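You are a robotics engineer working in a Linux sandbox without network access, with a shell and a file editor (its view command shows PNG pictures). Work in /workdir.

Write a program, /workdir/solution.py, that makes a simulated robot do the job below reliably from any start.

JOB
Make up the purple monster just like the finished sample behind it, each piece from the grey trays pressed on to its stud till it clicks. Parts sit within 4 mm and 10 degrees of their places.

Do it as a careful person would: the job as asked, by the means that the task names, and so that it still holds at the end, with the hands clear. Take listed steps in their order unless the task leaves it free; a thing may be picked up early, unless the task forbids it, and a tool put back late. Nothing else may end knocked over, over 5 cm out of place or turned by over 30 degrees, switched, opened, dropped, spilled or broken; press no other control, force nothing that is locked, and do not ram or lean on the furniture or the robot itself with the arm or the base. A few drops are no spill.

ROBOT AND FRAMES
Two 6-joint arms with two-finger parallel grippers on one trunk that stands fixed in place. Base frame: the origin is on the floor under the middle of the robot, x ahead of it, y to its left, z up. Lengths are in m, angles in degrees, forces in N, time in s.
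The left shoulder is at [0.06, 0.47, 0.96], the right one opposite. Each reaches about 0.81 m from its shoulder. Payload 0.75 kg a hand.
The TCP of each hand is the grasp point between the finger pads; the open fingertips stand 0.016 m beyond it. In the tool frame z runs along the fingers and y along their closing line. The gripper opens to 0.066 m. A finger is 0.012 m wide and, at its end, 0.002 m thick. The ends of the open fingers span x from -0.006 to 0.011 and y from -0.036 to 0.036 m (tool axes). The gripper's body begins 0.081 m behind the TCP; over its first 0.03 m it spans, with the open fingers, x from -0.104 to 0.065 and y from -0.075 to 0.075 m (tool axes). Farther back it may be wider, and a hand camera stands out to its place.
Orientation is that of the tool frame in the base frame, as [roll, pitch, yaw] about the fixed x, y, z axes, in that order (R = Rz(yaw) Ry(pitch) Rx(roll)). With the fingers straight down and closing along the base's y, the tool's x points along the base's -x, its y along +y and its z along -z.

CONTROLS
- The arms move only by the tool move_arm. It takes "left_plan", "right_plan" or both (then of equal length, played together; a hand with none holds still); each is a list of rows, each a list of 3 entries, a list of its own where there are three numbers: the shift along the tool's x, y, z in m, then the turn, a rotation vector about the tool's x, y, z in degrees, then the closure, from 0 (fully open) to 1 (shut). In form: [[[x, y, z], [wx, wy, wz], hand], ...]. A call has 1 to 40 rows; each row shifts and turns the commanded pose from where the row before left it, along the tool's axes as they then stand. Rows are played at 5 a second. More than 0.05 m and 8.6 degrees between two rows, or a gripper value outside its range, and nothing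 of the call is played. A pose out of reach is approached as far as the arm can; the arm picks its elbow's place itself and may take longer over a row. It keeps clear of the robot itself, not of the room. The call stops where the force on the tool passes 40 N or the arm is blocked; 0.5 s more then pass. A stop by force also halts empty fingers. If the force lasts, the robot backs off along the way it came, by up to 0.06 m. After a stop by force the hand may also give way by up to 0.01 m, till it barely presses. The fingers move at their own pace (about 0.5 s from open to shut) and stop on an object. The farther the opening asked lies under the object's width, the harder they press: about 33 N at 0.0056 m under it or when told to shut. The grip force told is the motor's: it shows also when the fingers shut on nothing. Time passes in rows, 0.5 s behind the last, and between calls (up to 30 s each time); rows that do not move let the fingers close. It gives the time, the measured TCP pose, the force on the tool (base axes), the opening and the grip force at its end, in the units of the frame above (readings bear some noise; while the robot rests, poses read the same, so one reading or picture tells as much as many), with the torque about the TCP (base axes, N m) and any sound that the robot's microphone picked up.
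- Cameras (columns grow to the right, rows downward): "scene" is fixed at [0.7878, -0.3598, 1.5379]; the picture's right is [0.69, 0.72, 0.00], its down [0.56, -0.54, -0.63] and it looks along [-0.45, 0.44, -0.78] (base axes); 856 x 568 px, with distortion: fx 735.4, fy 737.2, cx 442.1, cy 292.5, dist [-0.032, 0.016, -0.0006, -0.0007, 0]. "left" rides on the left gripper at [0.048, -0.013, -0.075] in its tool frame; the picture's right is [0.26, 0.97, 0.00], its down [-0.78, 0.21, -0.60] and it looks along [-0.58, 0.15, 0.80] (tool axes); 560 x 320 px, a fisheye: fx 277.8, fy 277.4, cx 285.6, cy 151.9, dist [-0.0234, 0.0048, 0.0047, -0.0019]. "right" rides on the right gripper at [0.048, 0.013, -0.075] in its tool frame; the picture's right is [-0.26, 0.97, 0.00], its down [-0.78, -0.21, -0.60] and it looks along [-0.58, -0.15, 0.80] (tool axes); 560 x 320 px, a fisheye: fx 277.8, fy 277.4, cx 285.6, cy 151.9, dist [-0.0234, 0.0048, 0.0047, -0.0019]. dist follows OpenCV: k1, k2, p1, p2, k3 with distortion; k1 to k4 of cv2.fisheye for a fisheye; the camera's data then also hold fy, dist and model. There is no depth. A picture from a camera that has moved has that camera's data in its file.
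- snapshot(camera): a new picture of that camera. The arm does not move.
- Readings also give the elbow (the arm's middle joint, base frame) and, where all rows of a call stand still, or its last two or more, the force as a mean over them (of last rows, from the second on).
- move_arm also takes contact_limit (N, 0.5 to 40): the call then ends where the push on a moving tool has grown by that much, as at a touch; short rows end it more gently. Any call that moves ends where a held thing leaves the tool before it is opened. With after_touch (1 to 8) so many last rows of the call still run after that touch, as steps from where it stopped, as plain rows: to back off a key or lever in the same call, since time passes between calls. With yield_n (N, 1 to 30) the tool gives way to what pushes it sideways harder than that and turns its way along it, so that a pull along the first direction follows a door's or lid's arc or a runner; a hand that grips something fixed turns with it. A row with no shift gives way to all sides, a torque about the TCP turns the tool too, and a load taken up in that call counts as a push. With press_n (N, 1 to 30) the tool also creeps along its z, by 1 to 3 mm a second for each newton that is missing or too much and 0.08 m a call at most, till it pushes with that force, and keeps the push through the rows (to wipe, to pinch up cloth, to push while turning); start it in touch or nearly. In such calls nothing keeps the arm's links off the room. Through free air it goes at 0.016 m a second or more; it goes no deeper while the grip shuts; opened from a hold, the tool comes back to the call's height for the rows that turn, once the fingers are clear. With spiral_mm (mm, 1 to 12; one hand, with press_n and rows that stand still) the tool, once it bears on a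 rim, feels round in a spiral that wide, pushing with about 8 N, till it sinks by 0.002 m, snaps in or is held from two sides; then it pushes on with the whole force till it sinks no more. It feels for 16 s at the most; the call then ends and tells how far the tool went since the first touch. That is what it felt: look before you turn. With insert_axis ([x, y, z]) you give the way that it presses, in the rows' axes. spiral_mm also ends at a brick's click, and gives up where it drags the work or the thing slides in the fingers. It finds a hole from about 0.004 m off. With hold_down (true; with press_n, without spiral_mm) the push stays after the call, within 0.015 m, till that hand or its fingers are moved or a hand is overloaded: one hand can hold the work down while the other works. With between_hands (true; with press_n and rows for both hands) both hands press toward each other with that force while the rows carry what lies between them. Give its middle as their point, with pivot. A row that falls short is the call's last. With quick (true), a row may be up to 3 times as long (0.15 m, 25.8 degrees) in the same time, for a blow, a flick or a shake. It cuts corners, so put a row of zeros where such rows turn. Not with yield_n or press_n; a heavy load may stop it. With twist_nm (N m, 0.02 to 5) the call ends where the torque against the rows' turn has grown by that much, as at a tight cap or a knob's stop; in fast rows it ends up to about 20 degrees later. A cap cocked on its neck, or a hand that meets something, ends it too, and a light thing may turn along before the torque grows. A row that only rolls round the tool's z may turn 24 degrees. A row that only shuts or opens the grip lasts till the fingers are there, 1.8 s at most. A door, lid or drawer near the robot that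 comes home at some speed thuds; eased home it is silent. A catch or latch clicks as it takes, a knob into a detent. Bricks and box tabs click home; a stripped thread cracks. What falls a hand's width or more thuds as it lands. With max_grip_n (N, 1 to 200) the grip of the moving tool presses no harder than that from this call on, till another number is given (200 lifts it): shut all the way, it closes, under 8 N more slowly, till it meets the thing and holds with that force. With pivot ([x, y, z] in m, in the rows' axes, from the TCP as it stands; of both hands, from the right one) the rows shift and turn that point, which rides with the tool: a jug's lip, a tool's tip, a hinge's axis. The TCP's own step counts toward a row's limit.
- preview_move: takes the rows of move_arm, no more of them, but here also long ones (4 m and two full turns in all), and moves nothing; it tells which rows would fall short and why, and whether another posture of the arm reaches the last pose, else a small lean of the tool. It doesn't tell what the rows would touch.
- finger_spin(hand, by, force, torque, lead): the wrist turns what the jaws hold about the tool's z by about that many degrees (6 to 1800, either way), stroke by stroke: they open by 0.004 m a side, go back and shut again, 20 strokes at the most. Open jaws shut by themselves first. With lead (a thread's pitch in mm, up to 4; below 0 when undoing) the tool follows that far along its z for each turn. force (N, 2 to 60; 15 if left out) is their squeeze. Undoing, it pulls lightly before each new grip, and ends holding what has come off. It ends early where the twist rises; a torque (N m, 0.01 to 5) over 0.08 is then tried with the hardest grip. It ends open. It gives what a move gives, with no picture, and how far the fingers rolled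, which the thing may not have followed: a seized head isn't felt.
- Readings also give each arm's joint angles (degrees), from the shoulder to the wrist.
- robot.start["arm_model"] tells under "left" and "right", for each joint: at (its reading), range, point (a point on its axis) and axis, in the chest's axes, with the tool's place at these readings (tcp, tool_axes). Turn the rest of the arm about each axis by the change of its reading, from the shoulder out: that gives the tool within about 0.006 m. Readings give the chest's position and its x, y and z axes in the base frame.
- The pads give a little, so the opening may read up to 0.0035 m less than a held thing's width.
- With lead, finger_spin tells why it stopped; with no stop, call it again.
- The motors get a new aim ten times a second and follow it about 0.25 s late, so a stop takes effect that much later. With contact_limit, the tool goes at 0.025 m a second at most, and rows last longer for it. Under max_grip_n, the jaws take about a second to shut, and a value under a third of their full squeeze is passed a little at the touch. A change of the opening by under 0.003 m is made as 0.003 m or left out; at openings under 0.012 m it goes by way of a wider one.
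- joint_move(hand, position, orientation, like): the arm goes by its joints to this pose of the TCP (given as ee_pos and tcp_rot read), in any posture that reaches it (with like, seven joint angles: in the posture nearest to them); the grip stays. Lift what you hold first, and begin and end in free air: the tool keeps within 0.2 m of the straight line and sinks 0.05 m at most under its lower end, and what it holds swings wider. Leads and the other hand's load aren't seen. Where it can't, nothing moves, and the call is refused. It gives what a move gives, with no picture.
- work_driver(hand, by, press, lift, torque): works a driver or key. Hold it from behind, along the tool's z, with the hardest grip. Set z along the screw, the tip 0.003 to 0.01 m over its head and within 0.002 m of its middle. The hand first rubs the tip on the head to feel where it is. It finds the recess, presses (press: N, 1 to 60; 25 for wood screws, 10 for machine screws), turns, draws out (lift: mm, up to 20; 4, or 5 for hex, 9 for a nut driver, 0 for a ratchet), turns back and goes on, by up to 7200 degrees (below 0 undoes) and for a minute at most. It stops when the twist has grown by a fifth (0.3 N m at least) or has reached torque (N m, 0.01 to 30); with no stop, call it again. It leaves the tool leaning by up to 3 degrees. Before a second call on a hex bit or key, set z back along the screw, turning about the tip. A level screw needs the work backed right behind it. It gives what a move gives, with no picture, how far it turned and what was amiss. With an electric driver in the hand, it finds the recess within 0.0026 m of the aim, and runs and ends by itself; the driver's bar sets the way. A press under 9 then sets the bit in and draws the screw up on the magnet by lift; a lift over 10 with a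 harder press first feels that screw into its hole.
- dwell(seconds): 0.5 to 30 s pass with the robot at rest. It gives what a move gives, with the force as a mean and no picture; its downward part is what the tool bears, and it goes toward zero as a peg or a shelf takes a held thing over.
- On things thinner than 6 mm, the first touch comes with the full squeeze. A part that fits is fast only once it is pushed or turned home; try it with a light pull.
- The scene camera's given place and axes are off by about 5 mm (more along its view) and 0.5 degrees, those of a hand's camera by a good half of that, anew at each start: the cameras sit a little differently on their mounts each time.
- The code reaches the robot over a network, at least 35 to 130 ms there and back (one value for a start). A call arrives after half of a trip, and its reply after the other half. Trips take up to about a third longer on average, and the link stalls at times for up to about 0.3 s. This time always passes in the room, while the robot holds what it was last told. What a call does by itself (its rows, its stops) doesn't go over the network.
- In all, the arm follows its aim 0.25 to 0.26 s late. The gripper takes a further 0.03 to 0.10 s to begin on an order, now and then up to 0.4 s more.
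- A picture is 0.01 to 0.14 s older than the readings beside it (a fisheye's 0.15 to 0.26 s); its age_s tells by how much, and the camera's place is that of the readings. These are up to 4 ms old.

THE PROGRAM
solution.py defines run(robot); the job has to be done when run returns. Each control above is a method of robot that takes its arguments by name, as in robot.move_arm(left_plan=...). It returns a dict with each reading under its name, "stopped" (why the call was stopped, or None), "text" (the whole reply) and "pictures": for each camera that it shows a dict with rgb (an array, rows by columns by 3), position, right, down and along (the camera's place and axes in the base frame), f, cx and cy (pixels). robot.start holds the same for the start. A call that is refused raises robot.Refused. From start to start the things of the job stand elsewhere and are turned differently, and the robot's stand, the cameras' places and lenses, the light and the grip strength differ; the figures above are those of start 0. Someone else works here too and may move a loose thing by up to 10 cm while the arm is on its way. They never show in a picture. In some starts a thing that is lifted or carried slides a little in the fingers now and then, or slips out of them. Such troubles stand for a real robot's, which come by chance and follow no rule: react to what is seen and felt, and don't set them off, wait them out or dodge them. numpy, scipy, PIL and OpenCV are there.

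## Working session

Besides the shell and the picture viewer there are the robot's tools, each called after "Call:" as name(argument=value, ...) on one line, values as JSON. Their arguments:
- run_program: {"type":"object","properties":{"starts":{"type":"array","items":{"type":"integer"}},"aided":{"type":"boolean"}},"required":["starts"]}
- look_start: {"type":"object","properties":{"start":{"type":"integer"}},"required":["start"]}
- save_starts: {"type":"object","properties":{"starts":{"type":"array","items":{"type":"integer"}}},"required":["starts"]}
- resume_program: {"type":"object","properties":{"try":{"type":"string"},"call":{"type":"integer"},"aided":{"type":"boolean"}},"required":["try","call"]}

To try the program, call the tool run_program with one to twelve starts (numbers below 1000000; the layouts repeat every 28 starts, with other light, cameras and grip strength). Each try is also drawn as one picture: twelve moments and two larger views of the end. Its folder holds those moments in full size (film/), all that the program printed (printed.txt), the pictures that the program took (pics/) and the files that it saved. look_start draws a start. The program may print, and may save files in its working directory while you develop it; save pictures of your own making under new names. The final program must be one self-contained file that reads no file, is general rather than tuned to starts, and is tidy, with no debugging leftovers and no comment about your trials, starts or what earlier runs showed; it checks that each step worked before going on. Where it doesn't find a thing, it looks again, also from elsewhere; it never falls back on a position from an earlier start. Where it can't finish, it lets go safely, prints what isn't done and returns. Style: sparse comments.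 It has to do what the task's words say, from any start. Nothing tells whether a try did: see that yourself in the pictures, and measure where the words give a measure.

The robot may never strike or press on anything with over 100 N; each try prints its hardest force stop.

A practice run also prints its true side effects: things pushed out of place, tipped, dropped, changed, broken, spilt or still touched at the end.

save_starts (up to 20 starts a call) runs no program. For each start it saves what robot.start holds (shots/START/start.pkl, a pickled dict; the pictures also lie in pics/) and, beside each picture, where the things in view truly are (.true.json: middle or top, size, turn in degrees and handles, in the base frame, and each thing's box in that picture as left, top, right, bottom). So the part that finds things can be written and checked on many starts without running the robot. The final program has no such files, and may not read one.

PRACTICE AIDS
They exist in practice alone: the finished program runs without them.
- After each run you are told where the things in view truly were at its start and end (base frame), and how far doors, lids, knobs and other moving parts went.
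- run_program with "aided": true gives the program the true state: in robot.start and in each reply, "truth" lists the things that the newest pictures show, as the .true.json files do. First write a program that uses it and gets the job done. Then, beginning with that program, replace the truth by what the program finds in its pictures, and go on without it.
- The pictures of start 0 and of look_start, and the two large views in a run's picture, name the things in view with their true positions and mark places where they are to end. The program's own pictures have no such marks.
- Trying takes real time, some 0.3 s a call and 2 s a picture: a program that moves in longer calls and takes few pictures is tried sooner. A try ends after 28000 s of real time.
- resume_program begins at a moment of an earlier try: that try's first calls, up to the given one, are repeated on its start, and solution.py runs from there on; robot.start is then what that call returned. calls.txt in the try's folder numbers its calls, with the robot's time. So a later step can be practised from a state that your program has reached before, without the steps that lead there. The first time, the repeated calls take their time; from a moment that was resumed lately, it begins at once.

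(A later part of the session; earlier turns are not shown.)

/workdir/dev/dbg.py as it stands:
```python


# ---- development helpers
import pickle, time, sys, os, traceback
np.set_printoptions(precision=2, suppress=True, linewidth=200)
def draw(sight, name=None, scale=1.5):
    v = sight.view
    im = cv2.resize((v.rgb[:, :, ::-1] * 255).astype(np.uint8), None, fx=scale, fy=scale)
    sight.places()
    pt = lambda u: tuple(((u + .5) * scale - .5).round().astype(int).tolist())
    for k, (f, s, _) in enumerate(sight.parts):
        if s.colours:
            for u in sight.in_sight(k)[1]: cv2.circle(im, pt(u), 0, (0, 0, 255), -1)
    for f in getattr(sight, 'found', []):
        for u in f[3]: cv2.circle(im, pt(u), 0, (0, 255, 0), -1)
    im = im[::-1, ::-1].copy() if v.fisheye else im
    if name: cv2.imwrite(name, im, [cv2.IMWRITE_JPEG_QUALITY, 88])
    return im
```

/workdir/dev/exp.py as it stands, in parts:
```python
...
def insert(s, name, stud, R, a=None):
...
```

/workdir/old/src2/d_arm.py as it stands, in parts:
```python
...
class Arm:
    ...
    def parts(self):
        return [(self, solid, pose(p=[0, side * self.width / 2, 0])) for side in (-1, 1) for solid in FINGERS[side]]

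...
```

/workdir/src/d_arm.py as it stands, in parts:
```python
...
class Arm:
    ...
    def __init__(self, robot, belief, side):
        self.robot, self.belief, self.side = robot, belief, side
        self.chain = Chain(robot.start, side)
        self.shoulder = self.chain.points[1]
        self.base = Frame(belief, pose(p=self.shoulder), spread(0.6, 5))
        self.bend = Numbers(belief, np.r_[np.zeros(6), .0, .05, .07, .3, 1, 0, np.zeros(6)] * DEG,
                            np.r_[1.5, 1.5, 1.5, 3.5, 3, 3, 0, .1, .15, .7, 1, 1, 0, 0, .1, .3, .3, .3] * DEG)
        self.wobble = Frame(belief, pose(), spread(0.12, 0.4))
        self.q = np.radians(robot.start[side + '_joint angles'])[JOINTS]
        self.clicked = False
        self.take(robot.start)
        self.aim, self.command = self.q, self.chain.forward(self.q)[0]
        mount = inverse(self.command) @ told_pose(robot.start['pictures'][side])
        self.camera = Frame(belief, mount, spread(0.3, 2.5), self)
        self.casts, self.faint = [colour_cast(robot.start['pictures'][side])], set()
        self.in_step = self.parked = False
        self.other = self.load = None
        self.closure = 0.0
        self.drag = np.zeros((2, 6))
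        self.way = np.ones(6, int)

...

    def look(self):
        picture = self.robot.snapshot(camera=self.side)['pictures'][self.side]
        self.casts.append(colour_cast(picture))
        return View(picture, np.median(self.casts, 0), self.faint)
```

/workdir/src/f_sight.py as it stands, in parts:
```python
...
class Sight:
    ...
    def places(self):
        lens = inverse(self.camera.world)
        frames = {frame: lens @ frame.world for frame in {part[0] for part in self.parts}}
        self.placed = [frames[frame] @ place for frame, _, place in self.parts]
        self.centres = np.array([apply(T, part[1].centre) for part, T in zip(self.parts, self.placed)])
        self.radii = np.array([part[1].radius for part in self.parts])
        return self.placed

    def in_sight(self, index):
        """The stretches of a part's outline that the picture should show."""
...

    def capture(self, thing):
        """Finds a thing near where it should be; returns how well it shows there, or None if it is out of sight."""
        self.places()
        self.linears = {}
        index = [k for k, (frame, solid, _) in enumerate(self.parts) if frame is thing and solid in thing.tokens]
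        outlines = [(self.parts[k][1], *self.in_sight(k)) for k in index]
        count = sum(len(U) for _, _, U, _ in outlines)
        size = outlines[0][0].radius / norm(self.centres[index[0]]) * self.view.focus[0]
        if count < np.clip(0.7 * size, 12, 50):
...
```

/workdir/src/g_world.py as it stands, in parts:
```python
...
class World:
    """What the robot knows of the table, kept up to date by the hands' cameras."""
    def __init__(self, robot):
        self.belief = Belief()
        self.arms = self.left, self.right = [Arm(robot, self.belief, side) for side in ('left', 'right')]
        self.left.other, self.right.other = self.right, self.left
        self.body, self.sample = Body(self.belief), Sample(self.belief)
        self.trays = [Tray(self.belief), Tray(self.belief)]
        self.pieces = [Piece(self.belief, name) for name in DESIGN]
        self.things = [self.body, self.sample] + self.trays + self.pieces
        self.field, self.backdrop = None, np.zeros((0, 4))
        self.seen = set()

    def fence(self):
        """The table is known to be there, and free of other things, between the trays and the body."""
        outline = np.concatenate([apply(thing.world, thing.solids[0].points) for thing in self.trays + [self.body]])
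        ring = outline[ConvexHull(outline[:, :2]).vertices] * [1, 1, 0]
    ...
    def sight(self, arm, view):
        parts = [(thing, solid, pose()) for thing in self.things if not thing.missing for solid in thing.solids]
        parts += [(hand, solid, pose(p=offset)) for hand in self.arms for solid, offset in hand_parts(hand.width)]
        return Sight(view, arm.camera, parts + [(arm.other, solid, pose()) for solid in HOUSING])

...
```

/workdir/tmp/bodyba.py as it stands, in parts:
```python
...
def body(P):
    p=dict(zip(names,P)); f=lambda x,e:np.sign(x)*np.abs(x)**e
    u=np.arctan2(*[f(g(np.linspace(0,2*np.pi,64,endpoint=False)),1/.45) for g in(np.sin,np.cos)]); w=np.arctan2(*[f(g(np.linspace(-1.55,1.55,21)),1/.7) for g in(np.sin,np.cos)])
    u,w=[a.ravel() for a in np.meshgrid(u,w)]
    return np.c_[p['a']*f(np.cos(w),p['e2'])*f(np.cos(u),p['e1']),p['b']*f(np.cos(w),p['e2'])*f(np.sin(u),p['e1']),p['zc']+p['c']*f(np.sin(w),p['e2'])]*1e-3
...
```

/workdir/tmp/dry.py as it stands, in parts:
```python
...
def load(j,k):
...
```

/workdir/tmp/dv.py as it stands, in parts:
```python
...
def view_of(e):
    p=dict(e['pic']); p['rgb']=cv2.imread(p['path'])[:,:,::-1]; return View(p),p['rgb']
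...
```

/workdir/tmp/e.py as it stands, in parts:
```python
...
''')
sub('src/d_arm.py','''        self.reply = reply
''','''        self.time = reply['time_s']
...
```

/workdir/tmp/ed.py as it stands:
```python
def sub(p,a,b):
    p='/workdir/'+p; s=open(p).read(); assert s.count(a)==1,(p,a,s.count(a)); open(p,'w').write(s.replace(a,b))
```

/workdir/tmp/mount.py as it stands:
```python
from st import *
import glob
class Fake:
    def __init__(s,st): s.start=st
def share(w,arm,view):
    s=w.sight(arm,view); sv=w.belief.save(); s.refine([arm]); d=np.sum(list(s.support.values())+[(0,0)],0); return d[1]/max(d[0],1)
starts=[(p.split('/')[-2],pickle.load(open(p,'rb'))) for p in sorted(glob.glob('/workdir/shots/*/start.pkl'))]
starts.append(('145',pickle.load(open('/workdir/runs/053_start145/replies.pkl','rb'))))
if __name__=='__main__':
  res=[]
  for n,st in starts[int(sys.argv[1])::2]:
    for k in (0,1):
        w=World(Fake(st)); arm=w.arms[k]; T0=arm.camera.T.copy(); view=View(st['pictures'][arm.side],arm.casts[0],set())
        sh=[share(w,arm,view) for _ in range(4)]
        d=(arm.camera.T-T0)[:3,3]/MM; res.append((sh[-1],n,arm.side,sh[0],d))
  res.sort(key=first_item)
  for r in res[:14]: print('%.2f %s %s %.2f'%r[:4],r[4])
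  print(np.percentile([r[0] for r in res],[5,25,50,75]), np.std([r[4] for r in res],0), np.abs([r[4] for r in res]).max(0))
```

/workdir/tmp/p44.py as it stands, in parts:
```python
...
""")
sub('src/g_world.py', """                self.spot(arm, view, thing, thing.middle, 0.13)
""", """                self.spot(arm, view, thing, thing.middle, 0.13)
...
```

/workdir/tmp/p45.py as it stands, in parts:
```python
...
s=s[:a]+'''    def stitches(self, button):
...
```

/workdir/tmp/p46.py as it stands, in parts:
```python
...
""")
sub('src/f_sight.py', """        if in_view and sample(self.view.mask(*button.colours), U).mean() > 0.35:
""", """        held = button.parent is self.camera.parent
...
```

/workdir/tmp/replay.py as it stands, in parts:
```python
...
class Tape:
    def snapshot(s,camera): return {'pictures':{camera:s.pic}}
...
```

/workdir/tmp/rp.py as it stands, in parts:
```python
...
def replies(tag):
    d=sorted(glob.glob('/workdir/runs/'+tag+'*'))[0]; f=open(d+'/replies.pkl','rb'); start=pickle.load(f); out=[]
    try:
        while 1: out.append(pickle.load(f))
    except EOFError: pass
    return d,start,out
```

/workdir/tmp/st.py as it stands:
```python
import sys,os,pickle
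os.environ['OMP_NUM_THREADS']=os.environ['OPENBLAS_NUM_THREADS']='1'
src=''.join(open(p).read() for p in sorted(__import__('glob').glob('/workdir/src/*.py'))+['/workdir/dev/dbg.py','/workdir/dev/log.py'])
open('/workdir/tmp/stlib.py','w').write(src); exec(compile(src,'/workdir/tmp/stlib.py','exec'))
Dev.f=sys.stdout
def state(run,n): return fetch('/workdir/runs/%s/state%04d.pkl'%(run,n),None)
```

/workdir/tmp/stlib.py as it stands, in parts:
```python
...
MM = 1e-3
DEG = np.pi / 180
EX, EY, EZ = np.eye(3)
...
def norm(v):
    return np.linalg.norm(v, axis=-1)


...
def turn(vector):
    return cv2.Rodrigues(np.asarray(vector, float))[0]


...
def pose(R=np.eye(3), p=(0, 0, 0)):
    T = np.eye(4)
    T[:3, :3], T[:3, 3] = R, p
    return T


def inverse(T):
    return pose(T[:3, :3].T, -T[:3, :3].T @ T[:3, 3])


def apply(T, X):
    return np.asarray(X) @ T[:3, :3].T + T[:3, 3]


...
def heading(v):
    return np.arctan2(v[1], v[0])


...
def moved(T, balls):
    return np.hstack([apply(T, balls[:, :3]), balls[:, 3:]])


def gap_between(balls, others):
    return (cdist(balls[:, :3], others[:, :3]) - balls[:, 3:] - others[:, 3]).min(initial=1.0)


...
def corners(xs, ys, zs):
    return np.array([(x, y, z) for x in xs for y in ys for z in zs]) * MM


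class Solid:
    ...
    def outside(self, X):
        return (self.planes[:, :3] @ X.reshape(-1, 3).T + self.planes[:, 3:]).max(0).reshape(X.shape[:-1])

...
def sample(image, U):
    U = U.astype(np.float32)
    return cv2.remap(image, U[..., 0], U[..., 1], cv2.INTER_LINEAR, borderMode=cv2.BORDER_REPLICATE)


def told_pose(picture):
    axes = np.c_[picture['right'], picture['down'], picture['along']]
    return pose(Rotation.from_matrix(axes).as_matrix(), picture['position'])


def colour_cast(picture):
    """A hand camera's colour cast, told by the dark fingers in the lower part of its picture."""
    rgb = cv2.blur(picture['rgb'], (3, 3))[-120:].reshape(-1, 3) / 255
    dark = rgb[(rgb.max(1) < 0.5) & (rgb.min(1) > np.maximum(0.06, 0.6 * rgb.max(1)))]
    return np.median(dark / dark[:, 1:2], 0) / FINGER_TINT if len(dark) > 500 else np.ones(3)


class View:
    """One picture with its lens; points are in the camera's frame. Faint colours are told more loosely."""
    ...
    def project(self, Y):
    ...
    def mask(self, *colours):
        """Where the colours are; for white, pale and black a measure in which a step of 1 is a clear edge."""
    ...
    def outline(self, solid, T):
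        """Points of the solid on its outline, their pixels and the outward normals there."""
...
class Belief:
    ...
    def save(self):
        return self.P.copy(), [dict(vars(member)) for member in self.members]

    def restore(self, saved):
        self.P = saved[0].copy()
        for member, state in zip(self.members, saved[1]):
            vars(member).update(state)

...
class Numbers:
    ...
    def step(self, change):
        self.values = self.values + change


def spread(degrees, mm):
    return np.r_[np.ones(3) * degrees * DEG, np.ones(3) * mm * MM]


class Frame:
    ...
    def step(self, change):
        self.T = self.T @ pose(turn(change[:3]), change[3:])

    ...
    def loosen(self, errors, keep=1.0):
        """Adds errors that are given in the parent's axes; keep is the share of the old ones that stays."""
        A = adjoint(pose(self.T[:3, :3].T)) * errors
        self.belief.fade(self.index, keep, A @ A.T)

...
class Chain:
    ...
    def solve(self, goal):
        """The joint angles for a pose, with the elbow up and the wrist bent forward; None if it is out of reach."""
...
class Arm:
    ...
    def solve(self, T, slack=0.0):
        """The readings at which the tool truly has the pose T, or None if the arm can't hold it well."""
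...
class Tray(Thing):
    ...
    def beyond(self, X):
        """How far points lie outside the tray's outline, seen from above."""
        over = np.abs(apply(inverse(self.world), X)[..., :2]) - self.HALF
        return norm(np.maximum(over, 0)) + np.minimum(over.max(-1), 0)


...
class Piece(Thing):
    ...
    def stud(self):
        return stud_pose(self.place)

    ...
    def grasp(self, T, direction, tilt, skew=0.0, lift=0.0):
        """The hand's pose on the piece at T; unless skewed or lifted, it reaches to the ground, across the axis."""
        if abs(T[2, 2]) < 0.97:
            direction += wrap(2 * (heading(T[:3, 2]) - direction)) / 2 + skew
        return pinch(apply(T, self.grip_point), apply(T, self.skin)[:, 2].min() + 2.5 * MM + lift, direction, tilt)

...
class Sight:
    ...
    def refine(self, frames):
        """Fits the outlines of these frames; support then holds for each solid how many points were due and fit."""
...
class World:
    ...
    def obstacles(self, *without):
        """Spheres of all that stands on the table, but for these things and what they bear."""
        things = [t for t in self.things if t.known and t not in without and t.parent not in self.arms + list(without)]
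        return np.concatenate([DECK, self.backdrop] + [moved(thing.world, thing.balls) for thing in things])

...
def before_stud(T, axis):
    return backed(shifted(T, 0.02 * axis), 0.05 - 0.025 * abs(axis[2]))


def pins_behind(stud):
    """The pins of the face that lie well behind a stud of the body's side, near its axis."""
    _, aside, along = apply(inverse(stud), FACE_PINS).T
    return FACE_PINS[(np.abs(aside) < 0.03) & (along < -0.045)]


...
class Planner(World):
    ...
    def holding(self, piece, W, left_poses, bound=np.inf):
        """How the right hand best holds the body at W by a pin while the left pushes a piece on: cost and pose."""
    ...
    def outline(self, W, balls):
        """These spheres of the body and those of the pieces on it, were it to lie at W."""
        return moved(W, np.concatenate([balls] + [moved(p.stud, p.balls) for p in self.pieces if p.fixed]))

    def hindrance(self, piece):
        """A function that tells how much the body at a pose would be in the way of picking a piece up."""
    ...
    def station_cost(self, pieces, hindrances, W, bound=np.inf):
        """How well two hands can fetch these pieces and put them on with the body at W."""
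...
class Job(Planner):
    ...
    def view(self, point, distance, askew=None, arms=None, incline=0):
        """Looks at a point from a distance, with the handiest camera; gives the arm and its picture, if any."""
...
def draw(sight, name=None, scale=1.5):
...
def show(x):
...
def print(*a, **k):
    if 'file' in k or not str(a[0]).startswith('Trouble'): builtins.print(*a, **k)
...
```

View /workdir/tmp/z.png

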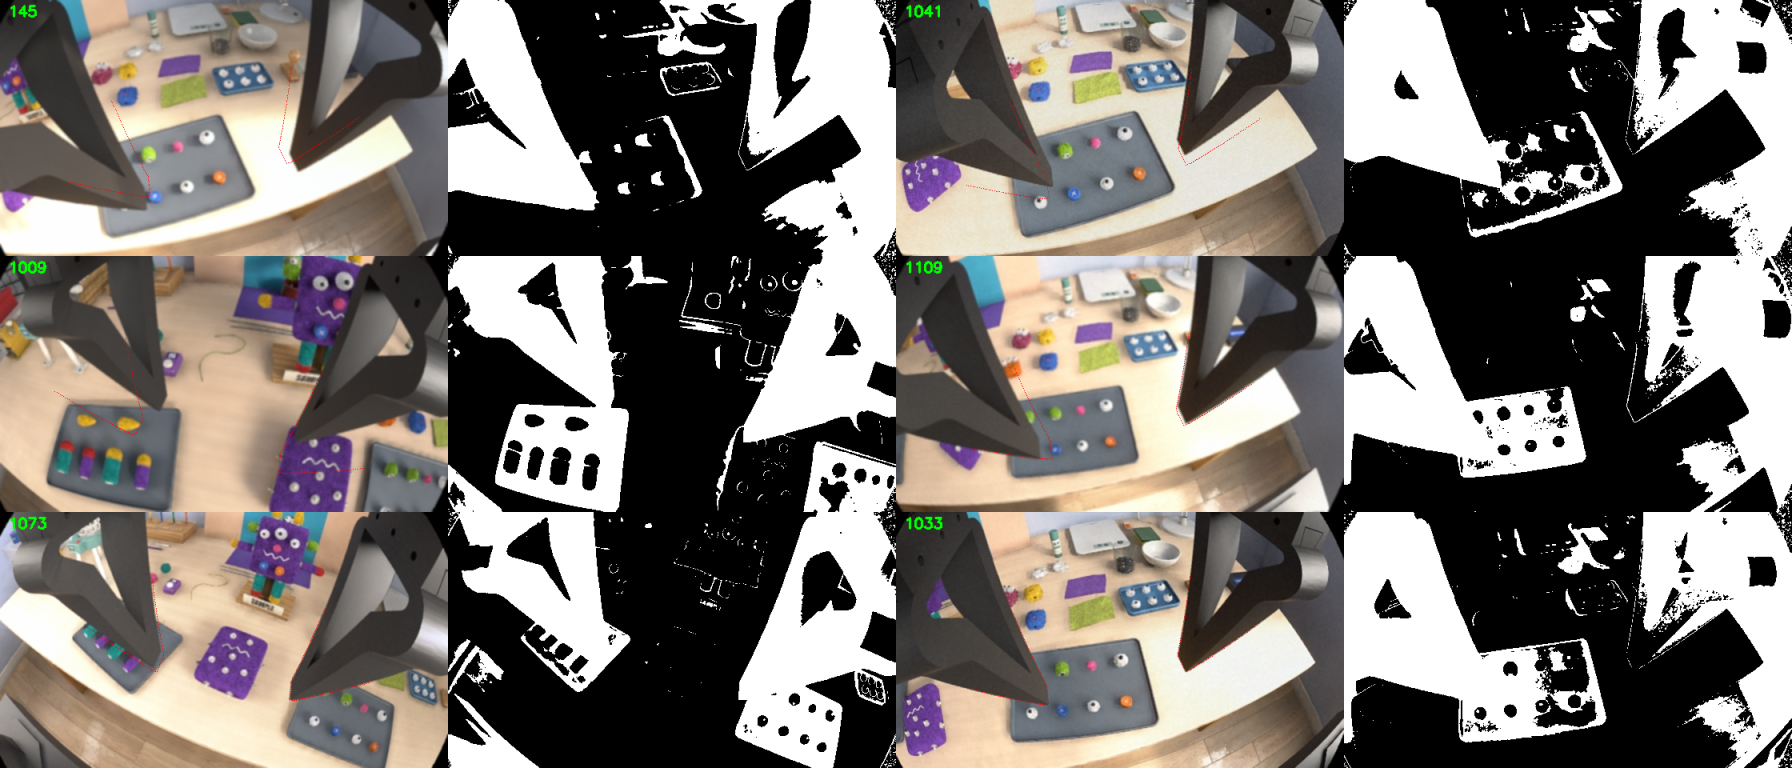

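```bash
cd /workdir && python - <<'EOF'
import sys; sys.path.insert(0,'tmp')
from ed import sub
sub('src/f_sight.py','''    def capture(self, thing):''','''    def seat_camera(self):
        """Finds roughly how the camera sits on its mount, by the fingers in its picture."""
        fingers = [(T, *self.in_sight(k)) for k, T in enumerate(self.places())
                   if self.parts[k][0] is self.camera.parent and self.parts[k][1].colours]
        Y = np.concatenate([apply(T, X[::2]) for T, X, _, _ in fingers])
        N = np.concatenate([N[::2] for _, _, _, N in fingers])
        shifts = corners(*[range(-12, 13)] * 3)
        U, darkness = self.view.project(Y - shifts[:, None]), self.view.mask('black')
        score = np.clip(sample(darkness, U - 3 * N) - sample(darkness, U + 3 * N), -1, 1).mean(1)
        best = np.argmax(score - 0.05 * np.log1p((norm(shifts) / (3 * MM)) ** 2))
        self.camera.step(np.r_[np.zeros(3), shifts[best]])

    def capture(self, thing):''')
sub('src/g_world.py','''        self.seen = set()

    def fence''','''        self.seen = set()
        for arm in self.arms:
            self.sight(arm, arm.view_of(robot.start)).seat_camera()

    def fence''')
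sub('src/d_arm.py','''    def look(self):
        picture = self.robot.snapshot(camera=self.side)['pictures'][self.side]
        self.casts.append(colour_cast(picture))
        return View(picture, np.median(self.casts, 0), self.faint)
''','''    def view_of(self, reply):
        picture = reply['pictures'][self.side]
        self.casts.append(colour_cast(picture))
        return View(picture, np.median(self.casts, 0), self.faint)

    def look(self):
        return self.view_of(self.robot.snapshot(camera=self.side))
''')
sub('src/d_arm.py','''        self.casts, self.faint = [colour_cast(robot.start['pictures'][side])], set()
''','''        self.casts, self.faint = [], set()
''')
EOF
cd tmp && cat > mount3.py <<'EOF'
from mount import *
res=[]; ims={}
for n,st in starts[int(sys.argv[1])::2]:
    t=time.time(); w=World(Fake(st)); t=time.time()-t
    for k in (0,1):
        arm=w.arms[k]; T0=arm.camera.T.copy(); M=inverse(arm.command)@told_pose(st['pictures'][arm.side]); view=arm.view_of(st)
        sh=[share(w,arm,view) for _ in range(3)]
        d=(arm.camera.T-T0)[:3,3]/MM; res.append((sh[-1],n,arm.side,sh[0],d,(arm.camera.T-M)[:3,3]/MM)); ims[n,arm.side]=draw(w.sight(arm,view),None,1.0)
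res.sort(key=first_item)
for r in res[:5]: print('%.2f %s %s %.2f'%r[:4],r[4],r[5])
print('moved after'); far=sorted(res,key=lambda r:-norm(r[4]))[:5]
for r in far: print('%.2f %s %s %.2f'%r[:4],r[4],r[5])
print(t,np.percentile([r[0] for r in res],[5,25,50,75]), np.std([r[4] for r in res],0), np.std([r[5] for r in res],0), np.abs([r[5] for r in res]).max(0))
L=[cv2.putText(ims[r[1],r[2]].copy(),r[1],(10,20),0,.6,(0,255,0),2) for r in res[:3]+far[:3]]
cv2.imwrite('mz%s.png'%sys.argv[1],np.vstack([np.hstack(L[:3]),np.hstack(L[3:])]))
EOF
(python mount3.py 0 > m0.txt 2>&1 & python mount3.py 1 > m1.txt 2>&1; wait; cat m0.txt m1.txt; python -c "
import cv2,numpy as np
cv2.imwrite('z.png',np.vstack([cv2.imread('mz0.png'),cv2.imread('mz1.png')]))")
```

```text
0.39 1033 right 0.39 [ 0.74 -0.69 -0.12] [ 2.29 -0.28  1.08]
0.42 1025 right 0.41 [ 0.74  0.34 -1.29] [ 2.93 -0.12 -2.3 ]
0.43 1073 left 0.36 [ 1.35  2.38 -5.75] [ 5.54  3.33 -4.16]
0.50 1009 right 0.49 [ 1.03 -0.59 -2.25] [ 1.35  0.53 -3.05]
0.55 1025 left 0.55 [-3.23 -1.43 -4.68] [-5.73 -0.76 -2.87]
moved after
0.55 1049 right 0.35 [-2.83  1.68 10.87] [-3.35  0.51 10.27]
0.57 25 left 0.58 [ 2.24  0.51 -7.62] [ 3.07  4.43 -9.01]
0.43 1073 left 0.36 [ 1.35  2.38 -5.75] [ 5.54  3.33 -4.16]
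0.55 1025 left 0.55 [-3.23 -1.43 -4.68] [-5.73 -0.76 -2.87]
0.75 1037 right 0.76 [ 1.02  2.3  -4.33] [ 2.57  5.82 -2.54]
0.4016594886779785 [0.58 0.75 0.84 0.94] [0.72 0.62 2.08] [2.56 1.99 3.51] [ 8.72  5.82 10.27]
0.43 26 left 0.36 [ 0.39  1.13 -6.82] [-1.16  1.54 -8.02]
0.46 1109 right 0.46 [ 0.19 -0.33  1.04] [-4.3  -3.6   4.66]
0.49 1020 right 0.51 [ 1.21 -0.61 -1.79] [ 2.3   0.71 -1.99]
0.51 1048 left 0.69 [ 1.5   0.57 -4.59] [ 4.46  0.83 -5.  ]
0.52 1066 right 0.52 [ 1.3  -1.21 -1.9 ] [ 1.82 -3.15 -1.9 ]
moved after
0.43 26 left 0.36 [ 0.39  1.13 -6.82] [-1.16  1.54 -8.02]
0.56 1090 left 0.54 [-0.28  1.65 -5.7 ] [-1.24  1.9  -2.7 ]
0.51 1048 left 0.69 [ 1.5   0.57 -4.59] [ 4.46  0.83 -5.  ]
0.68 1008 left 0.68 [ 0.55 -0.84 -4.15] [ 2.48 -1.35 -5.16]
0.79 1026 right 0.79 [ 0.96  0.2  -3.98] [ 2.12  0.51 -5.58]
0.3970620632171631 [0.57 0.76 0.86 0.94] [0.6 0.5 1.8] [2.43 1.84 2.97] [6.65 5.31 8.02]
```

View /workdir/tmp/z.png

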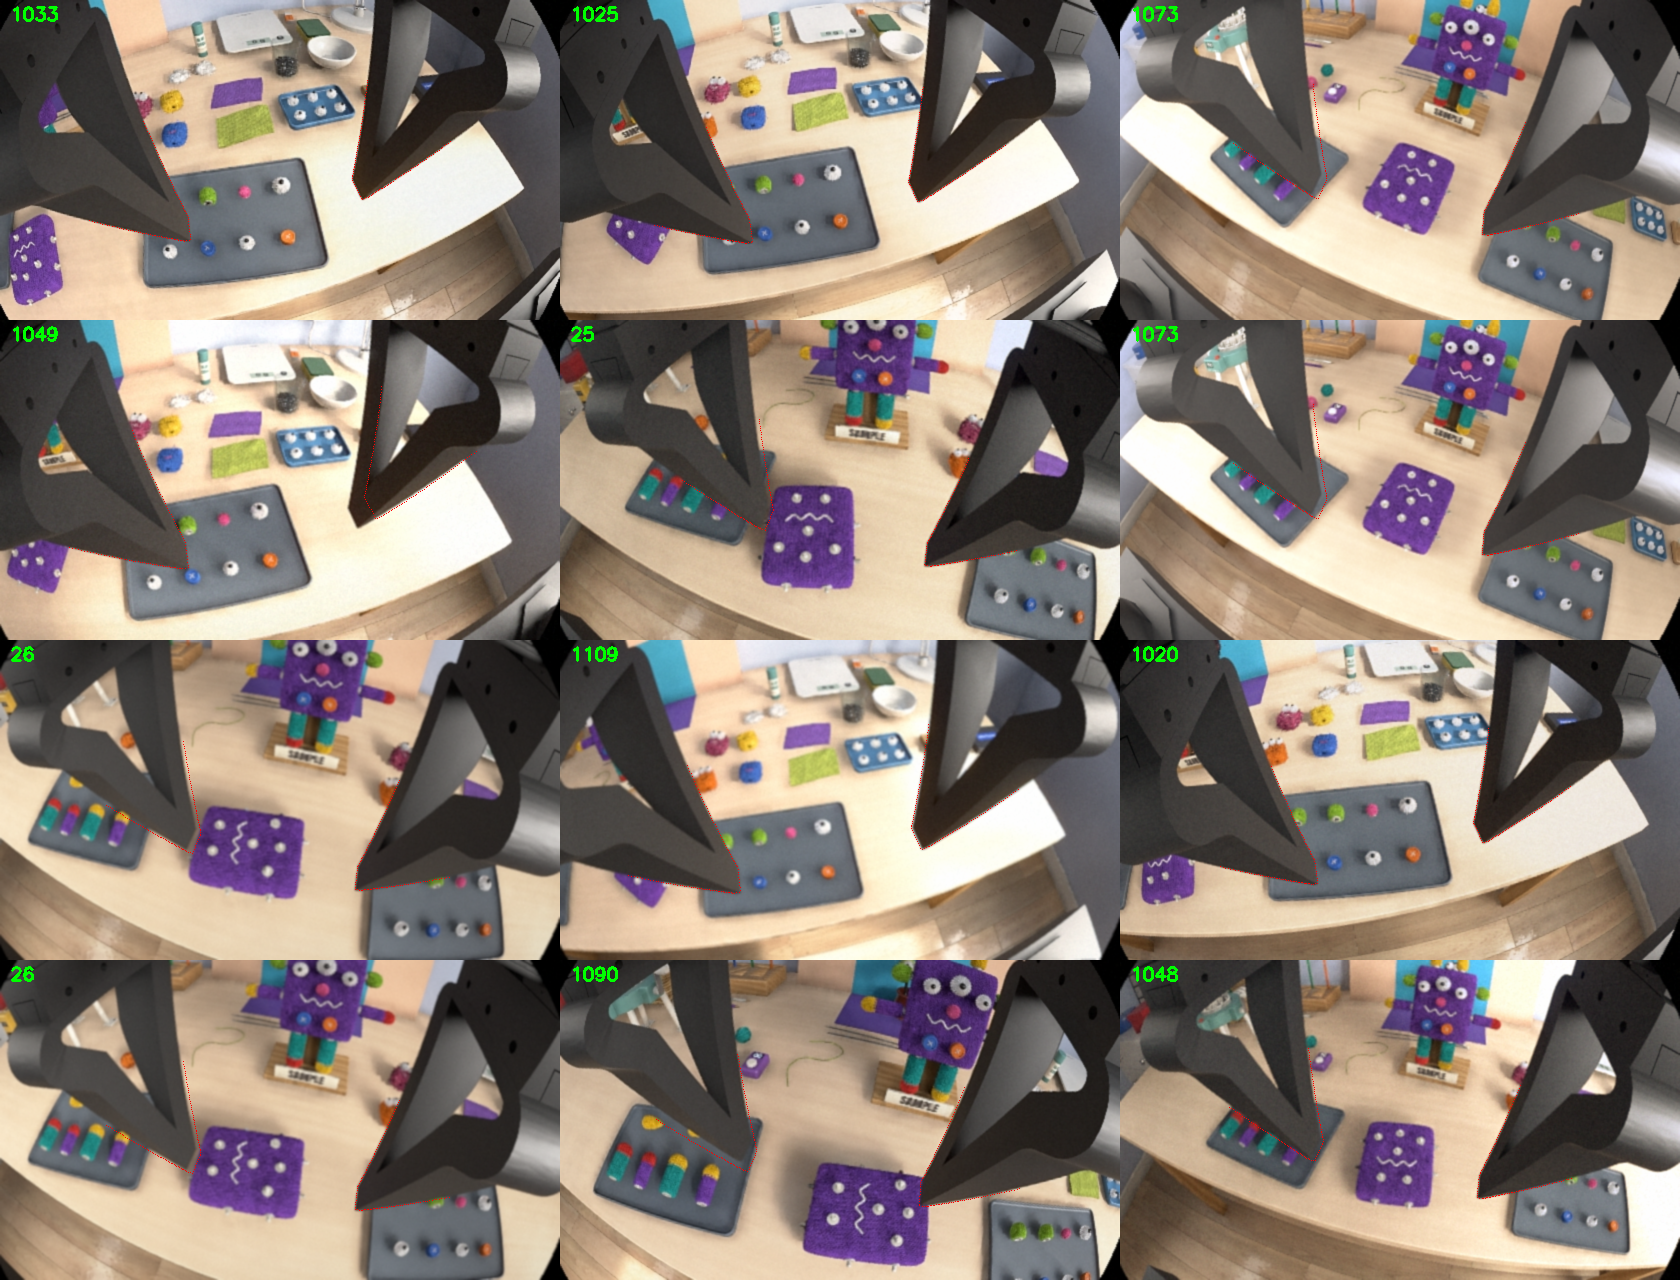

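```bash
cd /workdir/tmp && cat > mount4.py <<'EOF'
from mount import *
_fields=View.fields
def mk(v):
    def fields(s,c):
        if c==('dark',): return {'d':[s.mask('dark')],'b':[s.mask('black')],'db':[s.mask('dark'),s.mask('black')],'dB':[s.mask('dark'),1.5*s.mask('black')]}[v]
        return _fields(s,c)
    return fields
V=[('d',2.5),('d',1.2),('db',2.5),('db',1.2),('b',1.2),('dB',1.2)]
res={v:[] for v in V}
for n,st in starts[int(sys.argv[1])::2]:
    w=World(Fake(st)); sv=w.belief.save()
    for k in (0,1):
        arm=w.arms[k]; view=arm.view_of(st)
        for v in V:
            w.belief.restore(sv); View.fields=mk(v[0]); T0=arm.camera.T.copy(); arm.camera.loosen(spread(0.3,v[1]),0.0)
            sh=[share(w,arm,view) for _ in range(2)]
            res[v].append((n,arm.side,sh[-1],(arm.camera.T-T0)[:3,3]/MM))
pickle.dump(res,open('m4_%s.pkl'%sys.argv[1],'wb'))
EOF
(python mount4.py 0 > m0.txt 2>&1 & python mount4.py 1 > m1.txt 2>&1; wait; cat m0.txt m1.txt); python - <<'EOF'
import pickle,numpy as np
np.set_printoptions(precision=2,suppress=True)
a,b=[pickle.load(open('/workdir/tmp/m4_%d.pkl'%k,'rb')) for k in (0,1)]
R={v:a[v]+b[v] for v in a}
med=np.median([[r[3] for r in R[v]] for v in R],0)
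for v,r in R.items():
    d=np.array([x[3] for x in r]); s=np.array([x[2] for x in r]); e=np.linalg.norm(d-med,axis=1)
    print(v,'share',np.percentile(s,[0,2,10,50]),'mean move',d.mean(0),'sd',d.std(0),'off median',np.percentile(e,[50,90,98,100]),[r[k][:2] for k in np.argsort(-e)[:3]])
EOF
```

```text
('d', 2.5) share [0.38 0.5  0.66 0.86] mean move [ 0.09 -0.12 -0.21] sd [0.65 0.52 1.92] off median [ 0.08  0.31  1.99 12.75] [('1049', 'right'), ('1025', 'left'), ('26', 'left')]
('d', 1.2) share [0.37 0.5  0.66 0.86] mean move [ 0.1  -0.13 -0.2 ] sd [0.6  0.48 1.67] off median [0.05 0.25 1.86 5.78] [('1025', 'left'), ('1037', 'right'), ('1048', 'left')]
('db', 2.5) share [0.42 0.63 0.81 0.93] mean move [ 0.13 -0.15 -0.23] sd [0.62 0.47 1.83] off median [0.05 0.12 0.31 2.82] [('1048', 'left'), ('25', 'left'), ('1084', 'left')]
('db', 1.2) share [0.42 0.64 0.81 0.93] mean move [ 0.12 -0.14 -0.2 ] sd [0.59 0.44 1.71] off median [0.02 0.07 0.15 1.79] [('1048', 'left'), ('1084', 'left'), ('1008', 'left')]
('b', 1.2) share [0.46 0.65 0.79 0.9 ] mean move [ 0.12 -0.14 -0.17] sd [0.58 0.44 1.66] off median [0.03 0.16 0.46 3.48] [('1084', 'left'), ('25', 'left'), ('1048', 'left')]
('dB', 1.2) share [0.62 0.77 0.89 0.97] mean move [ 0.13 -0.15 -0.15] sd [0.58 0.41 1.62] off median [0.04 0.14 0.74 4.4 ] [('1073', 'left'), ('1084', 'left'), ('1005', 'right')]
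```

```bash
cd /workdir/tmp && cat > mount5.py <<'EOF'
from mount import *
a,b=[pickle.load(open('/workdir/tmp/m4_%d.pkl'%k,'rb')) for k in (0,1)]
r=a['db',1.2]+b['db',1.2]; S=dict(starts)
_fields=View.fields
View.fields=lambda s,c:[s.mask('dark'),s.mask('black')] if c==('dark',) else _fields(s,c)
L=[]
for x in sorted(r,key=lambda x:-norm(x[3]))[:4]+sorted(r,key=lambda x:x[2])[:2]:
    print(x); st=S[x[0]]; w=World(Fake(st)); arm=w.left if x[1]=='left' else w.right; view=arm.view_of(st)
    i0=draw(w.sight(arm,view),None,1.5); arm.camera.loosen(spread(0.3,1.2),0.0); [share(w,arm,view) for _ in range(2)]; i1=draw(w.sight(arm,view),None,1.5)
    L.append(cv2.putText(np.hstack([i[110:380,170:700] for i in (i0,i1)]),x[0],(10,20),0,.6,(0,255,0),2))
cv2.imwrite('z.png',np.hstack([np.vstack(L[:3]),np.vstack(L[3:])]))
EOF
python mount5.py
```

```text
('1048', 'left', np.float64(0.5601851851851852), array([ 1.72,  0.82, -6.87]))
('25', 'left', np.float64(0.6046511627906976), array([ 1.83, -0.17, -6.58]))
('1008', 'left', np.float64(0.5787037037037037), array([ 0.95, -0.11, -6.42]))
('1073', 'left', np.float64(0.4246575342465753), array([ 0.88,  1.86, -4.91]))
('1073', 'left', np.float64(0.4246575342465753), array([ 0.88,  1.86, -4.91]))
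('1084', 'left', np.float64(0.5233644859813084), array([-1.81, -0.17, -3.69]))
```

View /workdir/tmp/z.png

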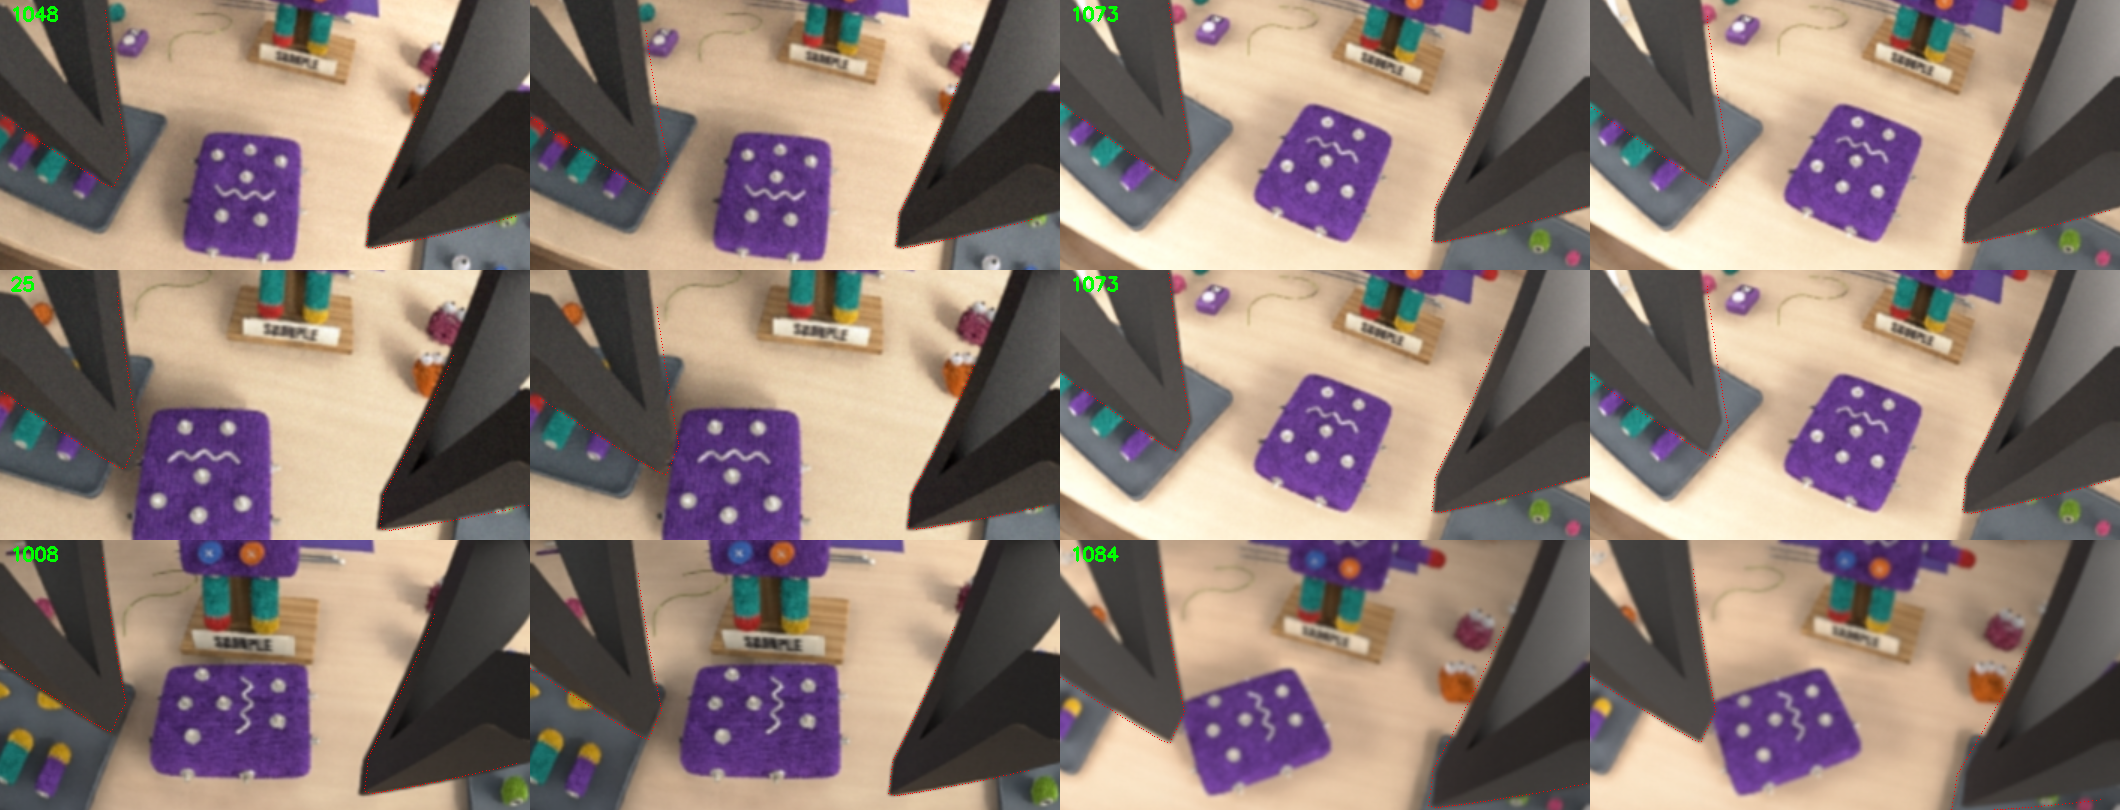

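```bash
cd /workdir/tmp && ls ../runs/043_start112/pics | head -5; ls -d ../runs/04[0-3]*; cat > mount6.py <<'EOF'
from st import *
import glob
class Fake:
    def __init__(s,st): s.start=st
_fields=View.fields
def run_(run,v,limit=40):
    View.fields=lambda s,c:[s.mask('dark'),s.mask('black')] if c==('dark',) and v=='db' else _fields(s,c)
    f=open('/workdir/runs/%s/replies.pkl'%run,'rb'); st=pickle.load(f); w=World(Fake(st)); pics=sorted(glob.glob('/workdir/runs/%s/pics/*.png'%run),key=lambda p:int(os.path.basename(p).split('_')[0]))
    pics=[p for p in pics if int(os.path.basename(p).split('_')[0])>0]; out={a.side:[] for a in w.arms}; k=0
    while True:
        try: name,kw,r=pickle.load(f)
        except EOFError: break
        if name!='snapshot':
            for a in w.arms:
                if a.side+'_grip_width' in r: a.width=r[a.side+'_grip_width']
            continue
        p=pics[k]; k+=1; arm=w.left if kw['camera']=='left' else w.right; assert arm.side in p
        if len(out[arm.side])>=limit: continue
        r['pictures'][arm.side]['rgb']=cv2.imread(p)[:,:,::-1].copy(); view=arm.view_of(r); s=w.sight(arm,view); s.refine([arm]); d=np.sum(list(s.support.values())+[(0,0)],0)
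        out[arm.side].append(np.r_[d[1]/max(d[0],1),arm.camera.T[:3,3]/MM])
    return out
for run in sys.argv[1:]:
    A,B=run_(run,'d'),run_(run,'db')
    for side in A:
        a,b=np.array(A[side]),np.array(B[side])
        print(run,side,len(a),'share %.2f %.2f'%(a[:,0].mean(),b[:,0].mean()),'final diff',(b-a)[-1,1:],'early err',*['%.1f/%.1f'%(norm(a[i,1:]-a[-1,1:]),norm(b[i,1:]-b[-1,1:])) for i in (0,2,5)])
EOF
(python mount6.py 043_start112 043_start113 053_start145 > m0.txt 2>&1 & python mount6.py 043_start114 043_start135 > m1.txt 2>&1; wait; cat m0.txt m1.txt)
```

```text
000_left.json
000_left.png
000_right.json
000_right.png
000_scene.json
../runs/040_start135
../runs/041_start103
../runs/041_start130
../runs/041_start132
../runs/041_start135
../runs/042_start135
../runs/043_start112
../runs/043_start113
../runs/043_start114
../runs/043_start135
043_start112 left 40 share 0.59 0.84 final diff [ 0.02  0.04 -0.08] early err 1.0/1.1 0.5/0.7 0.4/0.5
043_start112 right 40 share 0.54 0.87 final diff [ 0.06 -0.28 -0.21] early err 0.3/0.6 0.3/0.7 0.3/0.5
043_start113 left 40 share 0.80 0.88 final diff [-0.    0.01 -0.  ] early err 0.5/0.3 0.3/0.3 0.3/0.3
043_start113 right 33 share 0.75 0.84 final diff [ 0.   -0.17  0.02] early err 0.7/0.8 0.5/0.7 0.1/0.5
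053_start145 left 38 share 0.81 0.89 final diff [ 0.01  0.01 -0.01] early err 0.7/0.9 0.4/0.4 0.4/0.4
053_start145 right 10 share 0.81 0.87 final diff [ 0.   -0.01 -0.01] early err 0.1/0.1 0.3/0.2 0.1/0.1
043_start114 left 40 share 0.64 0.79 final diff [ 0.02  0.   -0.03] early err 0.2/0.2 0.3/0.3 0.2/0.2
043_start114 right 40 share 0.84 0.90 final diff [ 0.   -0.07 -0.01] early err 0.6/0.6 0.5/0.6 0.5/0.6
043_start135 left 40 share 0.78 0.86 final diff [ 0.02  0.04 -0.04] early err 0.3/0.2 0.2/0.2 0.2/0.3
043_start135 right 40 share 0.80 0.86 final diff [ 0.02 -0.09 -0.  ] early err 0.3/0.3 0.3/0.3 0.2/0.2
```

```bash
cd /workdir/tmp && cat > r141.py <<'EOF'
from st import *
j=state('053_start141',26); p=[p for p in j.pieces if p.name=='red-handed arm'][0]
print('shoulder',j.right.shoulder,j.right.base.T[:3,3],np.degrees(j.right.bend.values[:6]))
print('trays',[show(t.world) for t in j.trays],show(j.body.world))
axis=p.stud[:3,2]; standing=j.obstacles(j.body)
balls=j.outline(pose(),np.concatenate([j.body.balls]+[moved(p.stud@pose(p=g*EZ),p.balls) for g in (0,.012)]))
places=corners(range(300,500,10),range(150,300,10),[750])
rows=[]
for facing in range(30,151,15):
    for X in places:
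        W=pose(turn(EZ*(facing*DEG-heading(axis))),X); gap=gap_between(moved(W,balls),standing)
        if gap<0: continue
        hold=apply(W,min(pins_behind(p.stud),key=axis.dot)); st=norm((hold-j.right.shoulder)[:2])
        rows.append((st,facing,X[0],X[1],gap/MM,j.field.outside(X)/MM,min(t.beyond(X) for t in j.trays)/MM,j.field.outside(hold)/MM))
rows=np.array(sorted(r for r in rows if r[5]<-20))
np.set_printoptions(precision=3)
for r in rows[:22]:
    W=pose(turn(EZ*(r[1]*DEG-heading(axis))),[r[2],r[3],.75]); S=W@p.stud; T=p.grasp(S,heading(S[:3,2]),0); c,H=j.holding(p,W,(T,before_stud(T,S[:3,2])))
    print(r,'%.1f'%c,'%.1f'%j.station_cost([p],[j.hindrance(p)],W), '' if H is None else np.degrees(j.right.solve(H)).round())
EOF
python r141.py
```

```text
shoulder [ 0.06 -0.47  0.96] [ 0.06 -0.47  0.96] [ 0.33 -0.73  0.3  -0.67  0.35  0.82]
trays ['<461 589 750 h101 t0>', '<467 6 750 h81 t0>'] <496 245 750 h84 t0>
[  0.721  30.      0.38    0.22    2.188 -23.93   73.894 -28.145] 2.2 2.2 [ 68.  66.  38. -29.  37.  41.]
[  0.73   30.      0.38    0.23    8.885 -24.056  83.657 -28.271] 2.4 2.4 [ 69.  65.  44. -43.  29.  55.]
[  0.734  30.      0.39    0.23    5.541 -34.055  82.208 -38.27 ] 2.6 2.6 [62. 63. 49.  1. 16. -1.]
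[  0.738  45.      0.38    0.23    2.748 -24.056  83.657 -40.156] 2.3 2.4 [62. 64. 47.  1. 17. -1.]
[  0.739  30.      0.38    0.24   15.343 -24.182  93.47  -28.398] 2.5 2.5 [63. 64. 46.  1. 17. -1.]
[  0.739  30.      0.4     0.23    1.445 -44.054  81.962 -48.27 ] 2.5 2.6 [62. 64. 46.  1. 18. -1.]
[  0.742  45.      0.39    0.23    0.811 -34.055  82.208 -50.155] 2.2 2.3 [62. 65. 44.  1. 19. -1.]
[  0.743  30.      0.39    0.24   13.188 -34.181  92.175 -38.397] 2.4 2.4 [63. 65. 43.  1. 19. -1.]
[  0.744  30.      0.41    0.23    0.614 -54.053  82.928 -58.269] 2.4 2.5 [61. 65. 43.  1. 19. -1.]
[  0.747  45.      0.38    0.24   11.074 -24.182  93.47  -40.282] 4.3 4.3 [63. 64. 49.  2.  8. -2.]
[  0.747  45.      0.4     0.23    1.783 -44.054  81.962 -60.154] 4.2 4.3 [61. 64. 49.  2.  8. -2.]
[  0.748  60.      0.38    0.23    5.373 -24.056  83.657 -50.944] 4.2 4.3 [62. 65. 48.  2.  8. -2.]
[  0.748  30.      0.38    0.25   23.667 -24.309 103.319 -28.524] 4.2 4.2 [64. 65. 48.  2.  8. -2.]
[  0.748  30.      0.4     0.24    9.961 -44.181  91.957 -48.396] 4.2 4.2 [62. 65. 48.  2.  9. -2.]
[  0.748  30.      0.42    0.23    2.039 -64.053  84.411 -68.268] 4.2 11.7 [60. 65. 48.  2.  9. -2.]
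[  0.75   75.      0.38    0.22    6.179 -23.93   73.894 -59.773] 4.1 4.2 [61. 65. 47.  2.  9. -2.]
[  0.751  45.      0.39    0.24    9.586 -34.181  92.175 -50.282] 4.1 4.1 [62. 66. 46.  2. 10. -2.]
[  0.752  75.      0.4     0.21    0.181 -43.802  61.98  -79.645] 4.1 4.2 [60. 66. 46.  1. 10. -1.]
[  0.752  45.      0.41    0.23    3.113 -54.053  82.928 -70.154] 4.1 4.1 [60. 66. 46.  1. 10. -2.]
[  0.752  30.      0.39    0.25   21.704 -34.308 102.149 -38.523] 4.0 4.1 [63. 66. 45.  2. 10. -2.]
[  0.752  60.      0.39    0.23    6.755 -34.055  82.208 -60.943] 4.0 4.1 [61. 66. 45.  1. 10. -2.]
[  0.752  30.      0.41    0.24    9.328 -54.18   92.821 -58.395] 4.0 4.8 [61. 66. 45.  1. 10. -2.]
```

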